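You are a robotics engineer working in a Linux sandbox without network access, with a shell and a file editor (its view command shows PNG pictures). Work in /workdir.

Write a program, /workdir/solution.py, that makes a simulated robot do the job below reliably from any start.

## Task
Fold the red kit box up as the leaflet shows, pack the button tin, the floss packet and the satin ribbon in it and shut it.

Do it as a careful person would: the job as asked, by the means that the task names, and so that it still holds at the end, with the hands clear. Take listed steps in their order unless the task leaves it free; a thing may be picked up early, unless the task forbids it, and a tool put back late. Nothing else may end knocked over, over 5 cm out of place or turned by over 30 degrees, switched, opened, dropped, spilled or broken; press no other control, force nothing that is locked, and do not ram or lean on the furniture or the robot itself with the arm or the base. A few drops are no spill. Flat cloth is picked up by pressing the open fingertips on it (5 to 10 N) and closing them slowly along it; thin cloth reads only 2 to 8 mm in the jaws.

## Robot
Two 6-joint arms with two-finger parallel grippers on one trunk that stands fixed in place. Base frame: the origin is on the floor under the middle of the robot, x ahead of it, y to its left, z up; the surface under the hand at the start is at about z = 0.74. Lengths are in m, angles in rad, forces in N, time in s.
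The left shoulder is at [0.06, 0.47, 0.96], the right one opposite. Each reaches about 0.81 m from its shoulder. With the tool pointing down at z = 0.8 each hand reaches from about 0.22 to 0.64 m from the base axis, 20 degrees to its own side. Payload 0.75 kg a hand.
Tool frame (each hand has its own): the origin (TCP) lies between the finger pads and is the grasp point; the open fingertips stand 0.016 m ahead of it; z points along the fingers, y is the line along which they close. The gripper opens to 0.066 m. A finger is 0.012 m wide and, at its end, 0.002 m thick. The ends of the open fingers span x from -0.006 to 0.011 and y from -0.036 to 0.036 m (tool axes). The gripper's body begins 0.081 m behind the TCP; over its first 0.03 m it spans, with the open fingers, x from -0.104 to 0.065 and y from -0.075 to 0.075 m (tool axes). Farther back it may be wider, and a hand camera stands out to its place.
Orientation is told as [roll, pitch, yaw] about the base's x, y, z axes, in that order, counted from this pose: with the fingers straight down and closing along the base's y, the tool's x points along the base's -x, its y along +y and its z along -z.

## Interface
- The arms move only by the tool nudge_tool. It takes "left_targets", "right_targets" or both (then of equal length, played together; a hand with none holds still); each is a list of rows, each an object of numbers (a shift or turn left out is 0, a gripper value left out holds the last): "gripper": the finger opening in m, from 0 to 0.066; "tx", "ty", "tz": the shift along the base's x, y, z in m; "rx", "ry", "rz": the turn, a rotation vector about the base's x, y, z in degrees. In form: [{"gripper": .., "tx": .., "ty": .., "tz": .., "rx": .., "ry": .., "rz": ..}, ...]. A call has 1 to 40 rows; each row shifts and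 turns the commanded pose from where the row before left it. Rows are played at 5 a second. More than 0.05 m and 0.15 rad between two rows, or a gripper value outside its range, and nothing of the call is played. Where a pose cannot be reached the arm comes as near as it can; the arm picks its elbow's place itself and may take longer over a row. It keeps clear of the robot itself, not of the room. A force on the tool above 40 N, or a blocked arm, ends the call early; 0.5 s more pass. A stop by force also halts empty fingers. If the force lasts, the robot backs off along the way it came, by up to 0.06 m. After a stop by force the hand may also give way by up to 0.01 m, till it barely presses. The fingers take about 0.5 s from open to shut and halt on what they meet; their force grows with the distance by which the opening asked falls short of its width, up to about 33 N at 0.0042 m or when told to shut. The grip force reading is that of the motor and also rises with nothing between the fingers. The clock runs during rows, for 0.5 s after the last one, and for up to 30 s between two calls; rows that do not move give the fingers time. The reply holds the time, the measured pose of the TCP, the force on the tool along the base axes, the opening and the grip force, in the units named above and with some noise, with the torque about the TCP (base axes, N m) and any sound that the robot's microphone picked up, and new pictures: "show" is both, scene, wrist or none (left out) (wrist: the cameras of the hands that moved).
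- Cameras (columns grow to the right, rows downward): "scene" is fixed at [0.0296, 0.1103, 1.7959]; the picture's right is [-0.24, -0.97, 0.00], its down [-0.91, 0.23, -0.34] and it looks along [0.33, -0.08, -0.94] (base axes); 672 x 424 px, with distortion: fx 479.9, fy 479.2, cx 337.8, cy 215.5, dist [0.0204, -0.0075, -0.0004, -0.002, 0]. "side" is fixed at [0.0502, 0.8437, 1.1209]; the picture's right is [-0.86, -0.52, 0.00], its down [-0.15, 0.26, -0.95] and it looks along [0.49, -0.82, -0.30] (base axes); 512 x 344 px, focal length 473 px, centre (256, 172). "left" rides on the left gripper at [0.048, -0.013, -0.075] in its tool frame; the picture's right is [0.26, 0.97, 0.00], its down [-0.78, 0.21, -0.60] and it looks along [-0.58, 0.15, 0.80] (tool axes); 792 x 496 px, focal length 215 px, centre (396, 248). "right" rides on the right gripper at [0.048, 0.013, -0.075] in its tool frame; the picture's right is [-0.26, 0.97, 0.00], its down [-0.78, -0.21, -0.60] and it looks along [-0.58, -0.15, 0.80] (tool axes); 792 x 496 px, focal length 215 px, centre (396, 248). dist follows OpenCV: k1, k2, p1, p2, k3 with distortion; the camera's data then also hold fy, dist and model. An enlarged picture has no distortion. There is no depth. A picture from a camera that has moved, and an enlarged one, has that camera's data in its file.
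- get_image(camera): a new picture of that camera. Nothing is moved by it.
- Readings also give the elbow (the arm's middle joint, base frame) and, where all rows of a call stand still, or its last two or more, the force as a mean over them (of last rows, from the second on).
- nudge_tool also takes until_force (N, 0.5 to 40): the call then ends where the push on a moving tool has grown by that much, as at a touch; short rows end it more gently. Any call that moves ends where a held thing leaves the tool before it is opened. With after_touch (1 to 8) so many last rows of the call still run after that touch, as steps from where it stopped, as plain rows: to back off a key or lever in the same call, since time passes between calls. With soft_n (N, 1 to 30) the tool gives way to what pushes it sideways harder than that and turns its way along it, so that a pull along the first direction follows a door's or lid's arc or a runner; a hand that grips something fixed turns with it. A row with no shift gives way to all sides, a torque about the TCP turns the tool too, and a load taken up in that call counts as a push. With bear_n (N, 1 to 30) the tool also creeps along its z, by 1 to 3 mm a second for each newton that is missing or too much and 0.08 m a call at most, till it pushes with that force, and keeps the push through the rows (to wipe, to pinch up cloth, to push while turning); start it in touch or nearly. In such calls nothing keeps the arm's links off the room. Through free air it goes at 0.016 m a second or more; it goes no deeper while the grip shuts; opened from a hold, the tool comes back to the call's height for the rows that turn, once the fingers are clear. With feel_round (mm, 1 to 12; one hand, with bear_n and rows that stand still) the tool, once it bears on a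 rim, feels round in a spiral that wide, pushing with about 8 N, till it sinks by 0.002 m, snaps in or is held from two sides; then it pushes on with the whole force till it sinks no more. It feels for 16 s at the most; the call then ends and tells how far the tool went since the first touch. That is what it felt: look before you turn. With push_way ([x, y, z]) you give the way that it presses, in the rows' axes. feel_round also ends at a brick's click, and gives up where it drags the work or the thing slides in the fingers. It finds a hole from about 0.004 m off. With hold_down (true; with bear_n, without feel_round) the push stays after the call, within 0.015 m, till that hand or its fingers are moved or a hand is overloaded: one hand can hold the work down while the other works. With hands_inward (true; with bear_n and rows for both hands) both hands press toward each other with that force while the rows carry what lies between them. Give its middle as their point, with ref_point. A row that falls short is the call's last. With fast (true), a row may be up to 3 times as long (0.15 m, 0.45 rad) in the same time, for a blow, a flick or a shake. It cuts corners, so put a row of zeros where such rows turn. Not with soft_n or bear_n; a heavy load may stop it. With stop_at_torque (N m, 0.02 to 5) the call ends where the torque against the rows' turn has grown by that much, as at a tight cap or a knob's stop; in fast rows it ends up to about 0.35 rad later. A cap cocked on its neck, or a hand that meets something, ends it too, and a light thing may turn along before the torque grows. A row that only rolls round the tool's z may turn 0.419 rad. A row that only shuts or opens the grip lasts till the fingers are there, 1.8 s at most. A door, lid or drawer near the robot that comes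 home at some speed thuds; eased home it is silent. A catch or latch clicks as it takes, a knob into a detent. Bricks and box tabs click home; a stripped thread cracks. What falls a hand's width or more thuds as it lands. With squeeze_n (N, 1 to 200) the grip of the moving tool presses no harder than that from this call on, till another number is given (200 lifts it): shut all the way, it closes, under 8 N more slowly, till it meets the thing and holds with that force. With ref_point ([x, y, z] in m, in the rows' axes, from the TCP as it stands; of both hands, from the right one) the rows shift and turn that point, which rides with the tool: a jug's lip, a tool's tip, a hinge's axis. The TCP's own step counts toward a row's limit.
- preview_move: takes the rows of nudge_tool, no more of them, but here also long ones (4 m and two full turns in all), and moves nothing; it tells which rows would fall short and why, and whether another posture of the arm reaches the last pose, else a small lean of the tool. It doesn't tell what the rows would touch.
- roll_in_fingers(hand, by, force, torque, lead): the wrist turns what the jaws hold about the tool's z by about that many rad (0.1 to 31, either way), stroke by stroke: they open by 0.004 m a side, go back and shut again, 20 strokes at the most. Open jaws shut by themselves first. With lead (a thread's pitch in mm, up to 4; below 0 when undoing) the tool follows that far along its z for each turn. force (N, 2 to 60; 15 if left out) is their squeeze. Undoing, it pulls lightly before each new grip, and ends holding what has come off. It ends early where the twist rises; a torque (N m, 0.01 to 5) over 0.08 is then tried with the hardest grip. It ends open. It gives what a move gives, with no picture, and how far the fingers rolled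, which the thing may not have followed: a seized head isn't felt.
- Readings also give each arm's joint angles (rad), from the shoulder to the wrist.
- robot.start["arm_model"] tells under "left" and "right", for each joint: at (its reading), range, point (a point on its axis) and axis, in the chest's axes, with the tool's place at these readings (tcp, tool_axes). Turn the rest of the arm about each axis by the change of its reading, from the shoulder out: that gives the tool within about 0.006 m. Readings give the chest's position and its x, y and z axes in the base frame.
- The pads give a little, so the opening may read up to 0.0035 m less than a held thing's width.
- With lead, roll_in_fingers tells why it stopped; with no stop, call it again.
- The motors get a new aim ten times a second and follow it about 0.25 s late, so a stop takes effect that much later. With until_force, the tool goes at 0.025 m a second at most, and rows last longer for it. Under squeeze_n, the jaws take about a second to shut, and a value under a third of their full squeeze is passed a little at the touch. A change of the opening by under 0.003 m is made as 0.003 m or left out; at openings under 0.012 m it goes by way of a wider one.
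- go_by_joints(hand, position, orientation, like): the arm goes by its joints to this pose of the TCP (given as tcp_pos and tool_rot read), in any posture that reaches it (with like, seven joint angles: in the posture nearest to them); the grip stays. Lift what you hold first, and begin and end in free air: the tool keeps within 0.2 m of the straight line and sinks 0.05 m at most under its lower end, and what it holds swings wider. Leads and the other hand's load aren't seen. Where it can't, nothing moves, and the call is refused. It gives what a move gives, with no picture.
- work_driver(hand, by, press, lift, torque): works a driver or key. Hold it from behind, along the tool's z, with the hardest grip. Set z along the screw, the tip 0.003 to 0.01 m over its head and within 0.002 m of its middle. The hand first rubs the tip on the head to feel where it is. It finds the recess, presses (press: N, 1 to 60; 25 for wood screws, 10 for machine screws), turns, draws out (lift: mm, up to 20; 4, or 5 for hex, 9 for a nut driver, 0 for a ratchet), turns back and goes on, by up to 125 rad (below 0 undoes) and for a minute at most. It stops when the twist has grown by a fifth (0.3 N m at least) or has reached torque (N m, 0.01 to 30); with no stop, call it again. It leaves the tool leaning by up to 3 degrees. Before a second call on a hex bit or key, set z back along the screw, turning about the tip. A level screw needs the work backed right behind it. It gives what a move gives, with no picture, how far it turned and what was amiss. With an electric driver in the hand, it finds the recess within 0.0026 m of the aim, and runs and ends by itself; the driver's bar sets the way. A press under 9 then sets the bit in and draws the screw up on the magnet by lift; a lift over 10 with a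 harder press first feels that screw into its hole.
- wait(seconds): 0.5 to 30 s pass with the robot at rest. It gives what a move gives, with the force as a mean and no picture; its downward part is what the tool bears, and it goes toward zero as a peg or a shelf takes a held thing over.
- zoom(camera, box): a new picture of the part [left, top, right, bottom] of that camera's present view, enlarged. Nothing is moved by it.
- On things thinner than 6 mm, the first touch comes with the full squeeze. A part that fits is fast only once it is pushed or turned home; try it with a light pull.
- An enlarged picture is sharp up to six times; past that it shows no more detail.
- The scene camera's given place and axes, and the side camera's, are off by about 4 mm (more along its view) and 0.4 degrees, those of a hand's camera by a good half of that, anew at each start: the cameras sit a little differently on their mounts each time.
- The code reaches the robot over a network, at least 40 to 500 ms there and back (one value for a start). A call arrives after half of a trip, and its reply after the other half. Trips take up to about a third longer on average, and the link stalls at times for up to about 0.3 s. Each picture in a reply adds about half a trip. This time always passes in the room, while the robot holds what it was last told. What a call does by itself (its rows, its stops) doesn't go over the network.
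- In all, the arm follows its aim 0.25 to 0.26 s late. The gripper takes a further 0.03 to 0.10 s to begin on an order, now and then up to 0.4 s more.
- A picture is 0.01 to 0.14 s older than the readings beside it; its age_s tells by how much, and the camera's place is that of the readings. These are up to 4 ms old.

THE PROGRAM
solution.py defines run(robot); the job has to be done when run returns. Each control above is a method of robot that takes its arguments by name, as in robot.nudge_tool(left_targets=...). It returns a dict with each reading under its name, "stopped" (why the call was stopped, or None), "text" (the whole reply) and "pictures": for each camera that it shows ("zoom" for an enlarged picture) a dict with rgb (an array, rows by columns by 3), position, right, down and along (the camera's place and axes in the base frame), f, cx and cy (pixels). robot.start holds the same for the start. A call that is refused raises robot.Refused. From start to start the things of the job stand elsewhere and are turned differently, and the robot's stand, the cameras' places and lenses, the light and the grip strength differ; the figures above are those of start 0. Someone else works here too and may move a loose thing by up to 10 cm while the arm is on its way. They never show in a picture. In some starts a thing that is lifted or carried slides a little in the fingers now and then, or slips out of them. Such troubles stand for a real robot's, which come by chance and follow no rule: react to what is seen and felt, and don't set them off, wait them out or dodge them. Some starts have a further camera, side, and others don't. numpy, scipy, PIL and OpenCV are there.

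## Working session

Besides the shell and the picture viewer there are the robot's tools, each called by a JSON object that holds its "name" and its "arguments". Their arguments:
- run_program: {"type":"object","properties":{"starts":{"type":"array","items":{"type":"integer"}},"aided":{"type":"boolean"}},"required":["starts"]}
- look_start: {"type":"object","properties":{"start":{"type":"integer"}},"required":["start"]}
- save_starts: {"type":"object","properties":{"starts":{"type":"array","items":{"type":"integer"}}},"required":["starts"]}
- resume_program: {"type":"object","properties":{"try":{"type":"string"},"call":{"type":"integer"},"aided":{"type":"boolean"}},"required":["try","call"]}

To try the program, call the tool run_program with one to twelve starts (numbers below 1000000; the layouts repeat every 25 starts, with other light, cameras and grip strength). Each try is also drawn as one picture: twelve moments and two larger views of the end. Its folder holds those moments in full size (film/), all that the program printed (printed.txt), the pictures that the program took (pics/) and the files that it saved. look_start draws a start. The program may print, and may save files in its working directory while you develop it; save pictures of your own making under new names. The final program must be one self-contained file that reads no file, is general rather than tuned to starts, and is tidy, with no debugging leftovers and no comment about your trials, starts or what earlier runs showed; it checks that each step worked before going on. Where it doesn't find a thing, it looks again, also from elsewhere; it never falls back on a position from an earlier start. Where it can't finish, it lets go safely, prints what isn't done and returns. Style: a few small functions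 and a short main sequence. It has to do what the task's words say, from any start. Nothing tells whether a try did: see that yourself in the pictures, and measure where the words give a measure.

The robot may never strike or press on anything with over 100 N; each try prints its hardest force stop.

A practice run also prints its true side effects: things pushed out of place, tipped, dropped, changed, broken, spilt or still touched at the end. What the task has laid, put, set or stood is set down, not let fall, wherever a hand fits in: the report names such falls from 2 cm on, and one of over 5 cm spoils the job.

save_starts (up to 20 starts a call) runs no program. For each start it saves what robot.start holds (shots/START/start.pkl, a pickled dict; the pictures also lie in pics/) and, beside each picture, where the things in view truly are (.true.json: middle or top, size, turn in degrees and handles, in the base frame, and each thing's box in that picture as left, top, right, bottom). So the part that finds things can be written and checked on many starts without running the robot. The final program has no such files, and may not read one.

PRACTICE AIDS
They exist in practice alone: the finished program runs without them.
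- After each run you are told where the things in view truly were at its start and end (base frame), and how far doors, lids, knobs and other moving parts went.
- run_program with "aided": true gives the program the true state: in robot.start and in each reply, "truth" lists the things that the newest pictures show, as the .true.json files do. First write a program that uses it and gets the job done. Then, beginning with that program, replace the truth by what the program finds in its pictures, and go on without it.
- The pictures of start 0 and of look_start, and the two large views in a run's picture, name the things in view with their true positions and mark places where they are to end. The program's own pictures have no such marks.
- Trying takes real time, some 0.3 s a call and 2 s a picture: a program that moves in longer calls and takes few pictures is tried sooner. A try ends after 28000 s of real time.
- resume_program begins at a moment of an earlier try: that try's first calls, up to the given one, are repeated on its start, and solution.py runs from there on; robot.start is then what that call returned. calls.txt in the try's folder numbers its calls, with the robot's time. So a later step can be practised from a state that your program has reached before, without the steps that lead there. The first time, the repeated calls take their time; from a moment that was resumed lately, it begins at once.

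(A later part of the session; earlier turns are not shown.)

```bash
cd /workdir; sed -n 900,1300p solution.py
```

```text
    play({arm: arm.bear(0 * Z) + arm.move(raised(arm.goal, 70), speed=100) for arm in plans})
    job.box.frame = target
    stand_by(job, job.rear, 360)
    survey(job, job.front, doubt=10)


def press(job, arm, spot, R, load):
    """Set the shut fingers on a spot of the box and keep pushing."""
    T = pose(carry(job.box.frame, spot) - fingertip(R, SHUT, toward=[-Z]), R)
    let_up(arm)
    job.fly(arm, raised(T, 15), SHUT)
    arm.send(arm.move(T) + arm.bear(load))


def hold(job, arm, y, brace=np.zeros(3), lean=28):
    """Hold the box down on the table, braced against a push."""
    end = end_of(job, arm)
    press(job, arm, (0, y, CARD / 2), job.box.axes((0, lean) * end[:2], Y * end), brace - 25 * Z)


def spread_for(name):
    """The opening that keeps the idle finger off the card, and the gripper off its neighbours."""
    return OPEN if PANELS[name][1][0] else 40


def at_edge(job, name, along, R, radius, angle=0, above=0):
    """The pose with a fingertip on the level of a panel's outer face, at this distance from its crease."""
    flat = Box(job.box.frame)
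    outward = flat.way(PANELS[name][1])
    spot = flat.folded({name: angle}).spot(name, along, radius, above - CARD / 2)
    return pose(spot - fingertip(R, spread_for(name), outward, [-Z, -outward]), R)


def lift_edge(job, arm, name, at, length, force):
    """Push a fingertip against a flat panel's edge and swing it up."""
    flat, out = Box(job.box.frame), PANELS[name][1]
    outward = flat.way(out)
    job.fly(arm, at(length + 22, above=12), spread_for(name))
    arm.send(arm.move(at(length + 6)) + arm.bear(-6 * (Z + outward)) + arm.move(at(length - 2), speed=15)
             + arm.bear(-6 * Z - (force + 2) * outward) + 2 * [STILL])
    arm.send(arm.bear(-force * outward) + 2 * [STILL])
    rows = []
    for angle in (2, 6, 12, 18, 24, 30, 36, 42):
        arm.load = -force * flat.folded({name: angle / 2}).way(out, name)
        rows += arm.step(arm.solve(at(length - 2, angle)))
    arm.send(rows + [STILL] + arm.bear(0 * Z) + arm.move(at(length + 10, 40), at(length + 22, 12)))
    job.box.angles[name] = 15


def set_ajar(job, arm, name, along, length, R):
    """Lift a panel by its edge till a finger fits under it; try harder, and at a slant, where the finger slips."""
    slanted = turn(np.cross(Z, job.box.way(PANELS[name][1])), 12)[:3, :3] @ R
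    for force, axes in [(10, R), (15, R), (15, slanted)] * 3:
        if job.box.slope(name) > 6:
            return
        at = partial(at_edge, job, name, along, axes)
        outside = at(length + 24)
        if axes is R or arm.reaches(outside, at(length - 4, 42), arm.above(outside, job.headroom(arm) + 45)):
            lift_edge(job, arm, name, at, length, force)
            look(job, arm, name)
    if job.box.slope(name) <= 6:
        raise Trouble(f"the {name} doesn't come up")


def touching(box, name, along, out, R, opening, finger=None, depth=0):
    """The pose in which a fingertip touches a panel's outer face."""
    tip = fingertip(R, opening, finger, [box.way(Z, name)], depth)
    return pose(box.spot(name, along, out, -CARD / 2) - tip, R)


def crease(job, arm, name, least, push):
    """Fold a panel over and hold it there, till it springs back to no less than `least` degrees."""
    top, extra, seconds = (least + 7) / 0.57, 0, 8
    survey(job, arm, name)
    for attempt in range(5):
        if job.box.angles[name] >= least:
            return
        if attempt and job.box.angles[name] > 45:
            extra, seconds = min(9, extra + least + 4 - job.box.angles[name]), seconds + 5
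        way_back = push(min(172, top + extra))
        job.robot.wait(seconds=seconds)
        arm.go(*way_back)
        job.box.angles[name] = least + 4
        survey(job, arm, name)
    raise Trouble(f"the {name} doesn't stay folded")


def fold_flap(job, arm, name, least, along, length, R):
    """Get a finger under a flap that lies on the table, and fold it over."""
    outward = job.box.way(PANELS[name][1])

    def at(angle, out=length - 10):
        return touching(job.box.folded({name: angle}), name, along, out, R, spread_for(name), outward)

    def push(top):
        set_ajar(job, arm, name, along, length, R)
        first = max(job.box.angles[name] - 30, 3)
        job.fly(arm, at(first, length + 12), spread_for(name))
        arm.go(*map(at, np.linspace(first, top, 16)))
        return map(at, np.linspace(top, least - 25, 10))

    crease(job, arm, name, least, push)


def fold_side(job, end):
    out = ENDS[end] * X
    hold(job, job.rear, -38, job.box.way(5 * out))
    fold_flap(job, job.front, end + " side", 83, 12, 52, job.box.axes((12 * out[0], 22), Y))


def fold_front_ear(job, end):
    """Take an ear between the slightly open fingers and turn it in."""
    arm, name, sign = job.front, end + " front ear", ENDS[end]

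    def at(box, opening):
        R = tool_axes(Z, -sign * box.way(Y, name))
        return touching(box, name, sign * 101, 46, R, opening, -box.way(Z, name))

    def sweep(start, stop):
        return [at(job.box.folded({name: a, end + " side": 88}), 8) for a in np.linspace(start, stop, 14)]

    def push(top):
        job.fly(arm, pose(job.box.way(-10 * Z, name)) @ at(job.box, 26), 26)
        rows = arm.move(*sweep(job.box.angles[name], top))
        arm.send([dict(rows[0], gripper=0.008), *rows[1:]])
        return sweep(top, 70)

    crease(job, arm, name, 70, push)


def fold_front_ears(job):
    hold(job, job.rear, -110)
    for end in ENDS:
        fold_front_ear(job, end)


def crease_inner_wall(job):
    """Bend the inner wall back over the front wall while the other hand holds that down."""
    arm, R = job.front, job.box.axes((0, 38), X)

    def at(angle, out=32):
        return touching(job.box.folded({"inner": angle}), "inner", 20, out, R, SHUT)

    def push(top):
        set_ajar(job, arm, "inner", 0, 50, job.box.axes((22, 17), X))
        first = max(job.box.angles["inner"] - 30, 3)
        job.fly(arm, at(first, 62), SHUT)
        arm.go(*map(at, np.linspace(first, min(top, 148), 16), np.linspace(42, 32, 16)))
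        return map(at, np.linspace(min(top, 148), 50, 10))

    hold(job, job.rear, 95, job.box.way(5 * Y), lean=33)
    crease(job, arm, "inner", 72, push)


def on_front_wall(box, angle, out=42, along=0):
    return touching(box.folded({"front": angle}), "front", along, out, box.axes((0, 35), X), OPEN, box.way(Y))


def raise_front_wall(job, angle):
    first = np.clip(job.box.angles["front"] - 30, 3, 18)
    job.fly(job.front, on_front_wall(job.box, first, 80), OPEN)
    job.front.go(*(on_front_wall(job.box, a) for a in np.linspace(first, angle, 12)))


def stand_side(job, end):
    """Push a side upright, so that its ear is low enough for the inner wall to pass over it."""
    name, R = end + " side", job.box.axes((0, 20), Y)
    outside, inside = (touching(job.box.folded({name: a}), name, 10, 42, R, OPEN, job.box.way(PANELS[name][1]))
                       for a in (62, 97))
    job.fly(job.front, outside, OPEN)
    job.front.send(job.front.move(inside) + 2 * [STILL] + job.front.move(outside))


def spanning(box, one, other):
    """Pose and opening that put the two fingertips on two spots."""
    R = tool_axes(Z - unit(other - one)[2] * unit(other - one), box.way(X))
    return pose((one + other) / 2 - fingertip(R, SHUT), R), min(OPEN, norm(other - one))


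def follow(arm, stations, **options):
    """Go through poses and openings, one in each row."""
    rows = arm.move(stations[0][0], speed=100)
    rows = [dict(row, gripper=stations[0][1] / 1000) for row in rows]
    for T, opening in stations:
        rows += [dict(row, gripper=opening / 1000) for row in arm.step(arm.solve(T))]
    arm.send(rows, **options)


def straddling(box, roll):
    """One fingertip on the upright front wall and the other on the inner wall."""
    box = box.folded({"front": 85, "inner": roll, "rim": max(box.angles["rim"], roll - 125)})
    inner = box.spot("inner", 45, np.interp(roll, (110, 150), (42, 35)), -CARD / 2)
    return spanning(box, inner, box.spot("front", 45, min(42, inner[2] - TABLE), -CARD / 2))


def on_hem(box, y, lean):
    R = box.axes((0, lean), X)
    return pose(carry(box.frame, (45, y, 13)) - fingertip(R, SHUT), R)


@contextmanager
def despite_slip(holder):
    """The card may spring off a fingertip as it snaps in. That halts both arms, so hold the box down again."""
    load = holder.load
    try:
        yield
    except Slip:
        holder.send(holder.bear(load))


def roll_over(job):
    """Roll the inner wall over the ears."""
    arm = job.front
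    raise_front_wall(job, 80)
    arm.go(on_front_wall(job.box, 85, along=45))
    stations = [straddling(job.box, a) for a in np.linspace(min(job.box.angles["inner"] - 12, 76), 172, 24)]
    while stations:
        with despite_slip(job.rear):
            return follow(arm, stations, squeeze_n=15)
        del stations[:2 + np.argmin([norm(rotation_between(T, arm.goal)) for T, _ in stations])]


def pinch_hem(job):
    """Pinch the inner wall against the front wall, low down and with a rocking move. False if it jams."""
    arm = job.front
    start, rocked, end = (on_hem(job.box, *place) for place in ((75, -4), (79, 12), (82, 0)))
    for attempt in range(4):
        with despite_slip(job.rear):
            arm.send([{"gripper": 0.024}] + arm.move(start), squeeze_n=200)
            arm.send([{"gripper": 0.0}] + 2 * [STILL] + arm.move(rocked, seconds=1) + arm.move(end, seconds=1))
            if arm.opening < 10:
                return True
    return False


def seat_tabs(job):
    """Press on the rim with the other hand, and ease the pinch so that the tabs drop into their slots."""
    pincher, arm, R = job.front, job.rear, job.box.axes((-26, -4), Y)
    T = pose(carry(job.box.frame, (-55, 82, 56)) - fingertip(R, SHUT, toward=[-Z]), R)
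    over, aside = T @ pose(-20 * Z), pose(job.box.way((0, -220, 30))) @ T
    let_up(arm)
    arm.go(pose(job.box.way((0, -60, 50))) @ arm.goal, speed=100)
    job.fly(arm, aside)
    arm.send(arm.move(over, speed=100) + arm.move(T))
    for force in (30, 18, 32):
        arm.send(arm.bear(-force * Z))
        pincher.grip(12)
        pincher.grip(SHUT)
    pincher.grip(30)
    arm.send(arm.bear(0 * Z) + arm.move(over) + arm.move(aside, speed=100))


def crease_front_wall(job):
    def push(top):
        set_ajar(job, job.front, "front", 0, 58, job.box.axes((0, 15), X))
        raise_front_wall(job, 86)
        return (on_front_wall(job.box, a) for a in np.linspace(86, 25, 8))

    hold(job, job.rear, -60, job.box.way(5 * Y))
    crease(job, job.front, "front", 36, push)


def front_stands(job):
    """An unlocked front wall springs back."""
    locked = {end + part: 90 for end in ENDS for part in (" side", " front ear")}
    locked.update(front=90, rim=90, inner=180)
    job.box.angles.update(locked)
    survey(job, job.front, "front")
    stands = job.box.angles["front"] > 78
    job.box.angles.update(locked if stands else dict(front=50, rim=0, inner=90))
    return stands


def lock_front_wall(job):
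    """Swing the front wall up, roll it over the ears and lock its two tabs, which click, in the base."""
    for attempt in range(5):
        hold(job, job.rear, -60, job.box.way(5 * Y))
        for end in ENDS:
            stand_side(job, end)
        roll_over(job)
        pinched = pinch_hem(job)
        if pinched:
            seat_tabs(job)
        job.front.grip(OPEN)
        if (sum(arm.clicks for arm in job.arms) >= 2 or pinched and attempt >= 2) and front_stands(job):
            return
        survey(job, job.front, "front", "inner")
    raise Trouble("the front wall doesn't lock")


def hold_by_rim(job):
    press(job, job.front, (0, 81, 53), job.box.axes((0, 30), Y), -12 * Z)


def fold_back_ear(job, end):
    """Sweep an ear round with one finger. It has to stay in past the back wall's crease, or it blocks that wall."""
    arm, name, R = job.rear, end + " back ear", job.box.axes((0, -8), -Y)

    def at(angle):
        return touching(job.box.folded({name: angle}), name, ENDS[end] * 111, 42, R, OPEN,
                        job.box.way(-ENDS[end] * X), depth=18)

    def push(top):
        first = job.box.angles[name] - 20 if job.box.angles[name] > 40 else min(job.box.angles[name], 0) - 16
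        job.fly(arm, at(first), OPEN)
        arm.go(*map(at, np.linspace(first, top, 20)))
        return map(at, np.linspace(top, 70, 10))

    hold_by_rim(job)
    crease(job, arm, name, 88, push)


def fold_wing(job, end):
    out = ENDS[end] * X
    press(job, job.front, (-35 * out[0], -195, CARD / 2), job.box.axes((0, 28), Y), job.box.way(5 * out) - 25 * Z)
    fold_flap(job, job.rear, end + " wing", 86, -255, 44.7, job.box.axes((12 * out[0], -18 - 6 * out[0]), -Y))


def fold_lid_flap(job):
    press(job, job.front, (0, -160, CARD / 2), job.box.axes((0, 26), Y), job.box.way(-5 * Y) - 25 * Z)
    fold_flap(job, job.rear, "flap", 58, 0, 44.8, job.box.axes((16, -5), X))


def lift_lid(job, top):
    """Take the lid by its flap and swing it up, pulled taut so that only the back wall's crease gives."""
    arm, flat = job.rear, job.box.folded({"back": 0, "lid": 0})

    def at(angle):
        box = flat.folded({"back": angle, "flap": min(flat.angles["flap"] + 4, 132 - angle)})
        R = tool_axes(box.way(-Y, "flap"), box.way(X))
        return pose(box.spot("flap", 0, 22) - fingertip(R, SHUT), R)

    def swing(start, stop):
        rows = []
        for angle in np.linspace(start, stop, 18):
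            arm.load = flat.folded({"back": angle}).way(-4 * Y, "lid")
            rows += arm.step(arm.solve(at(angle)))
        return rows

    job.fly(arm, at(job.box.angles["back"]), 40)
    arm.grip(SHUT, 15)
    arm.send(swing(job.box.angles["back"], top))
    job.robot.wait(seconds=2)
    arm.send(swing(top, 18) + arm.bear(0 * Z))
    arm.grip(40)
    arm.go(pose(-60 * arm.goal[:3, 2]) @ arm.goal)
    job.box.angles["back"] = 18


def under_lid(box, back):
    """The pose in which the shut fingers bear the lid from behind."""
    lean, out = np.interp(back, (13, 26), (56, 78)), np.interp(back, (20, 40, 90), (154, 130, 50))
    return touching(box.folded({"back": back, "lid": 0}), "lid", 0, out, box.axes((0, -lean), X), SHUT, depth=8)


def raise_back_wall(job):
    arm, first = job.rear, np.clip(0.72 * job.box.angles["back"], 12, 24)
    job.fly(arm, pose(job.box.way(-35 * Y)) @ under_lid(job.box, first), SHUT)
    arm.go(*(under_lid(job.box, a) for a in np.linspace(first, 90, 20)))


def fold_back_wall(job):
    """Lift the lid till a finger fits under it, and then crease the back wall upright."""
    hold(job, job.front, 15, lean=20)
    for attempt in range(5):
        survey(job, job.rear, "back")
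        if job.box.angles["back"] > 27:
            return let_up(job.front)
        if job.box.angles["back"] < 15:
            lift_lid(job, 60)
            continue
        raise_back_wall(job)
        job.robot.wait(seconds=8)
        job.rear.go(*(under_lid(job.box, a) for a in np.linspace(90, 22, 16)))
        job.rear.go(pose(job.box.way(-50 * Y)) @ job.rear.goal)
        job.box.angles["back"] = 34
    raise Trouble("the back wall doesn't come up")


# --------------------------------------------------------------- the items

PLACES_IN_BOX = {TIN: (28, 30), FLOSS: (-30, 20), SPOOL: (16, -41)}
WORK_AREAS = [(595, -320, 165), (535, -395, 275)]  # far limit, limit on the lid's side, limit on the front's
GRASP_HEIGHT = 4
HAND_OUTLINE = [(-115, 0, 0), (0, 78, 0), (62, 0, 0), (0, -78, 0)]


def half_spans(name, yaw):
    """How far an item that is turned by yaw reaches along x and along y."""
    return norm(about_z(np.radians(yaw))[:2, :2] * ITEMS[name], axis=1) / 2


def in_work_area(job, places, spans):
    x, y = places[..., 0], job.side * places[..., 1]
    return np.any([(x < far + spans[0]) & (low - spans[1] < y) & (y < high + spans[1])
                   for far, low, high in WORK_AREAS], axis=0)


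def in_box(job, name):
    place = job.items[name]
    middle = carry(inv(job.box.frame), level(place[:2], 0))[:2]
```

```bash
cd /workdir; sed -n 1300,1665p solution.py; cp solution.py dev/solution_067_clean.py
```

```text
    middle = carry(inv(job.box.frame), level(place[:2], 0))[:2]
    return np.all(abs(middle) + half_spans(name, place[2] - job.box.yaw) < 86)


def room_around(job, name, places):
    """The distance from these places to the nearest other item."""
    return np.min([norm(places - place[:2], axis=-1) for other, place in job.items.items() if other != name], axis=0)


def locate(job, name):
    job.items[name] = search(job, "the " + name, lambda view: find_item(view, name))


def sight(job, view, name, expected=None):
    """Note where the view shows an item. False if it doesn't."""
    place = find_item(view, name, job.items.get(name, 0 * Z) if expected is None else expected)
    if place is not None:
        job.items[name] = place
    return place is not None


def clear_of_obstacles(job, T):
    """The gripper's body is high enough to overhang the foot of the leaflet, which leans back."""
    corners = carry(T, HAND_OUTLINE)[:, :2]
    return all(xy[0] < 632 or norm(job.obstacles - xy, axis=1).min(initial=99) > 30 for xy in corners)


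def upright_over(job, arm, place, yaws):
    """The easiest pose with the fingers straight down around an item at this place, or None."""
    poses = [pose(level(place[:2], GRASP_HEIGHT + 16), tool_axes(Z, about_z(np.radians(yaw))[:, 0])) for yaw in yaws]
    farther = pose([5, -5 * arm.side, 0])
    poses = [T for T in poses if arm.reaches(T, farther @ T, raised(T, 75)) and clear_of_obstacles(job, T)]
    return min(poses, key=lambda T: norm(rotation_between(arm.goal, T)), default=None)


def grasp_pose(job, arm, name):
    place = job.items[name]
    return upright_over(job, arm, place, range(0, 360, 30) if name == SPOOL else (place[2], place[2] + 180))


def leaning_onto(job, arm, name):
    """The pose for an item that is too far off for an upright grasp: around the spool, or on top of the others."""
    place = level(job.items[name][:2], GRASP_HEIGHT if name == SPOOL else ITEM_HEIGHT)
    home = unit((arm.shoulder - place) * [1, 1, 0])
    for short, lean in product((0, 6, 12), np.arange(0.4, 1.3, 0.05)):
        R = tool_axes(Z + lean * home, -home)
        T = pose(place + short * home - fingertip(R, SHUT, toward=[-Z]), R)
        if arm.reaches(pose(-7 * home) @ T, T, raised(T, 75)):
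            return T
    raise Trouble(f"the {name} is out of reach")


def approach(job, arm, name):
    T = grasp_pose(job, arm, name)
    return leaning_onto(job, arm, name) if T is None else T


def close_in(job, arm, name, height):
    """Come down over an item, and follow it if it has been moved. False if it is lost from sight."""
    job.fly(arm, raised(approach(job, arm, name), height), OPEN)
    for attempt in range(4):
        if not sight(job, job.view(arm), name):
            return False
        T = raised(approach(job, arm, name), 28)
        if norm(T[:3, 3] - arm.goal[:3, 3]) < 5 and norm(rotation_between(arm.goal, T)) < 6:
            return True
        arm.fly(T, height=85)
    return False


def pull_in(job, arm, name):
    """Slide an item toward the shoulder: the spool between the fingers, the others under a fingertip."""
    place, T = job.items[name][:2], approach(job, arm, name)
    home = unit((arm.shoulder - T[:3, 3]) * [1, 1, 0])
    ways = [70 * about_z(angle) @ home for angle in (0, 0.4, -0.4, 0.8, -0.8)]
    way = max(ways, key=lambda way: min(105, room_around(job, name, place + way[:2])))
    while not arm.reaches(pose(way) @ T, raised(pose(way) @ T, 30)) and norm(way) > 5:
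        way *= 0.8
    if name != SPOOL:
        T = pose(-4 * home) @ T
        arm.grip(SHUT)
        arm.send(arm.move(T, speed=30) + arm.bear(-7 * Z) + arm.move(pose(way) @ T))
        let_up(arm)
    elif grasp(job, arm, name):
        arm.go(pose(way) @ arm.goal)
        release(arm)
    job.items[name][:2] += way[:2]


def grasp(job, arm, name):
    """Take the item that the hand is right over. False if the fingers don't find it."""
    arm.go(pose((arm.goal - arm.tool)[:3, 3]) @ approach(job, arm, name), speed=30)
    if abs(arm.grip(SHUT, squeeze=8) - ITEMS[name][1]) < 7:
        arm.taken_at = arm.goal
    else:
        arm.grip(OPEN)
    return arm.taken_at is not None


def release(arm):
    arm.grip(min(OPEN, arm.opening + 12))
    arm.taken_at = None
    arm.go(arm.above(arm.goal, 90), speed=80)


def carry_to(job, arm, place, rim, height):
    """Carry the held item at this height to just over the rim around a place."""
    T = upright_over(job, arm, place, (place[2], place[2] + 180))
    if T is None:
        raise Trouble(f"the {arm.name} hand can't set anything down at {np.round(place[:2])}")
    if arm.goal[0, 3] > 530:
        arm.fly(pose((510 - arm.goal[0, 3]) * X) @ arm.above(arm.goal, height), height=height)
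    arm.fly(raised(T, rim + 14), height=height)


def set_down(job, arm, name, place, floor):
    """See how the item sits in the fingers, set it down at the place, and see where it lies."""
    drop = arm.tool[2, 3] - (TABLE + GRASP_HEIGHT + 16)
    held = find_item(job.view(arm), name, arm.tool[:3, 3], ITEM_HEIGHT + drop)
    over = pose([*(place[:2] - (arm.tool[:2, 3] if held is None else held[:2])), 0]) @ arm.goal
    arm.go(raised(over, -5), raised(over, floor - drop), speed=40)
    release(arm)
    arm.grip(OPEN)
    if not sight(job, job.view(arm), name, place):
        locate(job, name)


def relocate(job, name, done, put):
    """Pick an item up and put it elsewhere, till it is seen to lie where it should."""
    for attempt in range(8):
        if done():
            return
        arm, other = job.arms if job.items[name][1] > 0 else job.arms[::-1]
        park(other)
        if not close_in(job, arm, name, 70 - 18 * (attempt % 2)):
            locate(job, name)
        elif grasp_pose(job, arm, name) is None:
            pull_in(job, arm, name)
        elif not done() and grasp(job, arm, name):
            put(arm)
    raise Trouble(f"the {name} can't be moved")


def parking_place(job, view, name):
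    """A bare spot on the item's side of the table that the folding doesn't need, or None."""
    place = job.items[name]
    side = np.sign(place[1])
    bare = bare_table(view) | (norm(MAP - place[:2], axis=-1) < 0.5 * ITEMS[name][0] + 8)
    free = (cv2.erode(np.uint8(bare), np.ones((48, 26))) > 0) & ~in_work_area(job, MAP, (55, 36))
    free &= (room_around(job, name, MAP) > 105) & (abs(MAP[..., 0] - 435) < 135) & (side * MAP[..., 1] > 0)
    return min(MAP[free], key=lambda spot: norm(spot - (450, 400 * side)), default=None)


def move_aside(job, name):
    def out_of_the_way():
        return not in_work_area(job, job.items[name], half_spans(name, job.items[name][2]))

    def put(arm):
        carry_to(job, arm, spot, 0, max(62, job.box.top + 40))
        set_down(job, arm, name, spot, 0)
        park(arm)

    if not out_of_the_way():
        spot = np.r_[search(job, "room for the " + name, lambda view: parking_place(job, view, name)), 0]
        relocate(job, name, out_of_the_way, put)


def clear_table(job):
    """Move the items out of the part of the table that the folding needs."""
    view = job.scene()
    for name in ITEMS:
        if not sight(job, view, name) and name not in job.items:
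            locate(job, name)
    for name in sorted(ITEMS, key=lambda name: job.items[name][0]):
        move_aside(job, name)


def pack(job, name):
    def spot():
        x, y = PLACES_IN_BOX[name]
        return np.r_[carry(job.box.frame, (x, job.side * y, 0))[:2], job.box.yaw + 90]

    def put(arm):
        carry_to(job, arm, spot(), 53, 90 if arm is job.front else job.box.top + 42)
        look(job, arm)
        set_down(job, arm, name, spot(), CARD)

    relocate(job, name, lambda: in_box(job, name), put)


# ---------------------------------------------------------------- shutting

def across_hinge(box, lid):
    """Pose and opening with one fingertip on the upright back wall and the other on the lid."""
    box = box.folded({"back": 90, "lid": lid})
    return spanning(box, box.spot("lid", 0, 50, -CARD / 2), box.spot("back", 0, 38, -CARD / 2))


def lower_lid(job, start, stop):
    follow(job.rear, [across_hinge(job.box, a) for a in np.arange(start, stop + 1, 2)])


def tuck_flap(job):
    """Bend the flap in, and keep it so till its edge is down behind the front wall."""
    arm, box, R = job.front, job.box, job.box.axes((0, 52), Y)

    def at(y, z):
        return pose(carry(box.frame, (0, y, z)) - fingertip(R, SHUT), R)

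    arm.go(pose(box.way(35 * Y)) @ arm.goal, at(125, 100), at(84, 98), at(70, 92), at(63, 86))
    tips, lids = np.linspace((63, 86), (70, 66), 14), np.linspace(68, 83, 14)
    play({arm: sum((arm.step(arm.solve(at(*tip))) for tip in tips), []),
          job.rear: sum((job.rear.step(job.rear.solve(across_hinge(box, a)[0])) for a in lids), [])})
    arm.go(at(120, 95))


def bring_lid_over(job):
    """One hand brings the lid over, while the other keeps the box from sliding away and tucks the flap in."""
    arm, backstop = job.rear, touching(job.box, "front", 0, 40, job.box.axes((0, 45), Y), SHUT)
    job.fly(job.front, pose(job.box.way(15 * Y)) @ backstop, SHUT)
    job.front.go(backstop)
    behind = pose(job.box.way(-14 * Y)) @ across_hinge(job.box, 14)[0]
    if job.box.angles["back"] < 65:
        raise_back_wall(job)
        arm.go(pose(job.box.way(-14 * Y)) @ arm.goal)
        follow(arm, [(behind, OPEN)])
    else:
        job.fly(arm, pose(job.box.way(-40 * Y)) @ behind, OPEN)
    job.box.angles.update(back=84, lid=57, flap=90)
    lower_lid(job, 14, 68)
    tuck_flap(job)
    lower_lid(job, 83, 93)
    job.robot.wait(seconds=15)
    arm.go(*(pose(job.box.way(step)) @ arm.goal for step in ((0, -15, 15), (0, -100, 90))))
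    job.robot.wait(seconds=5)


def lid_gap(job):
    """By how many degrees the lid is seen to stand open."""
    survey(job, job.front, "back", "lid", doubt=6)
    return 180 - job.box.angles["back"] - job.box.angles["lid"]


def contents_show(job):
    view = job.view(job.front)
    return any(find_item(view, name) is not None for name in (TIN, FLOSS))


def check_contents(job):
    """Pack again whatever is seen to lie outside the box."""
    for arm in job.arms:
        park(arm)
    view = job.scene()
    for name in ITEMS:
        sight(job, view, name)
        pack(job, name)


def shut(job):
    if job.box.angles["lid"] < 30:
        check_contents(job)
        park(job.rear)
        survey(job, job.front)
        bring_lid_over(job)
    for attempt in range(5):
        park(job.rear)
        gap = lid_gap(job)
        if gap > 10 or contents_show(job):
            bring_lid_over(job)
        elif gap > 4:
            press(job, job.front, (0, 62, 52), job.box.axes((0, 20), Y), -10 * Z)
        else:
            return
    raise Trouble("the lid doesn't stay shut")


# ----------------------------------------------------------- the whole job

# Each step, with the place of the base (x, and y toward the front wall) at which the hands can do it.
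STEPS = [
    ("find the blank", None, calibrate),
    ("fold the near side", (447, 0), partial(fold_side, end="near")),
    ("fold the far side", (375, 62), partial(fold_side, end="far")),
    ("turn the front ears in", (375, 62), fold_front_ears),
    ("crease the inner wall", (391, -25), crease_inner_wall),
    ("crease the front wall", (391, -25), crease_front_wall),
    ("lock the front wall", (391, -25), lock_front_wall),
    ("turn the far back ear in", (391, -25), partial(fold_back_ear, end="far")),
    ("turn the near back ear in", (420, 0), partial(fold_back_ear, end="near")),
    ("fold the far wing", (390, 130), partial(fold_wing, end="far")),
    ("fold the near wing", (430, 170), partial(fold_wing, end="near")),
    ("fold the lid's flap", (430, 170), fold_lid_flap),
    ("fold the back wall", (392, 0), fold_back_wall),
    *(("pack the " + name, None, partial(pack, name=name)) for name in ITEMS),
    ("shut the box", None, shut),
]


def bring(job, place, tolerance):
    """See to it that the items are out of the way and the box lies at this place."""
    target, ends = lying_at(place[0], place[1] * job.side, 0, job.side), [(0, 80, 0), (0, -220, 0)]
    for attempt in range(4):
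        clear_table(job)
        if norm(carry(target, ends) - carry(job.box.frame, ends), axis=1).max() < tolerance:
            return
        slide(job, target)
        tolerance = 14
    raise Trouble("the box doesn't slide")


def let_go(job):
    """Put back what a hand carries, and take both hands away."""
    for arm in job.arms:
        arm.forget_unsent()
    for arm in sorted(job.arms, key=lambda arm: norm(arm.load)):
        if arm.taken_at is not None and arm.opening > 20:
            job.fly(arm, arm.taken_at)
            release(arm)
        arm.taken_at = None
        let_up(arm)
        arm.grip(min(OPEN, arm.opening + 12))
        arm.send(arm.rows(arm.toward(arm.goal @ pose(-25 * Z)), 50))
        park(arm)
        arm.take_up_slack(1)


def start_afresh(job):
    let_go(job)
    if job.calibrated:
        try:
            survey(job, job.front, doubt=8)
        except Trouble:
            lids = [(34, 0), (84, 57), (90, 90)] if job.box.angles["back"] > 10 else [(0, 0)]
            shapes = [job.box.folded({"back": back, "lid": lid}) for back, lid in lids]
            job.box = search(job, "the box", lambda view: find_box(view, shapes))
            survey(job, job.front, doubt=12)


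def persist(job, place, step):
    """Do a step; where it goes wrong, let go, look afresh and try again. False if it never works."""
    for attempt in range(5):
        try:
            if attempt:
                start_afresh(job)
            if place:
                bring(job, place, tolerance=14 if attempt < 2 else 4)
            step(job)
            return True
        except (Trouble, job.robot.Refused) as trouble:
            print("Trouble:", trouble)
    return False


def run(robot):
    job = Job(robot)
    for number, (_, place, step) in enumerate(STEPS):
        if not persist(job, place, step):
            print("Not done:", ", ".join(title for title, _, _ in STEPS[number:]))
            break
    else:
        print("The box is folded, packed and shut.")
    with suppress(Trouble, robot.Refused):
        let_go(job)
```

```bash
cd /workdir; python3 - <<'E'
import ast,re
src=open('solution.py').read()
t=ast.parse(src)
names=[n.name for n in ast.walk(t) if isinstance(n,(ast.FunctionDef,ast.ClassDef))]
names+=[x.id for n in t.body if isinstance(n,ast.Assign) for tg in n.targets for x in ast.walk(tg) if isinstance(x,ast.Name)]
names+=[a.asname or a.name for n in t.body if isinstance(n,(ast.Import,ast.ImportFrom)) for a in n.names]
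print([n for n in set(names) if len(re.findall(r'\b'+re.escape(n)+r'\b',src))<2])
E
```

```text
[]
```

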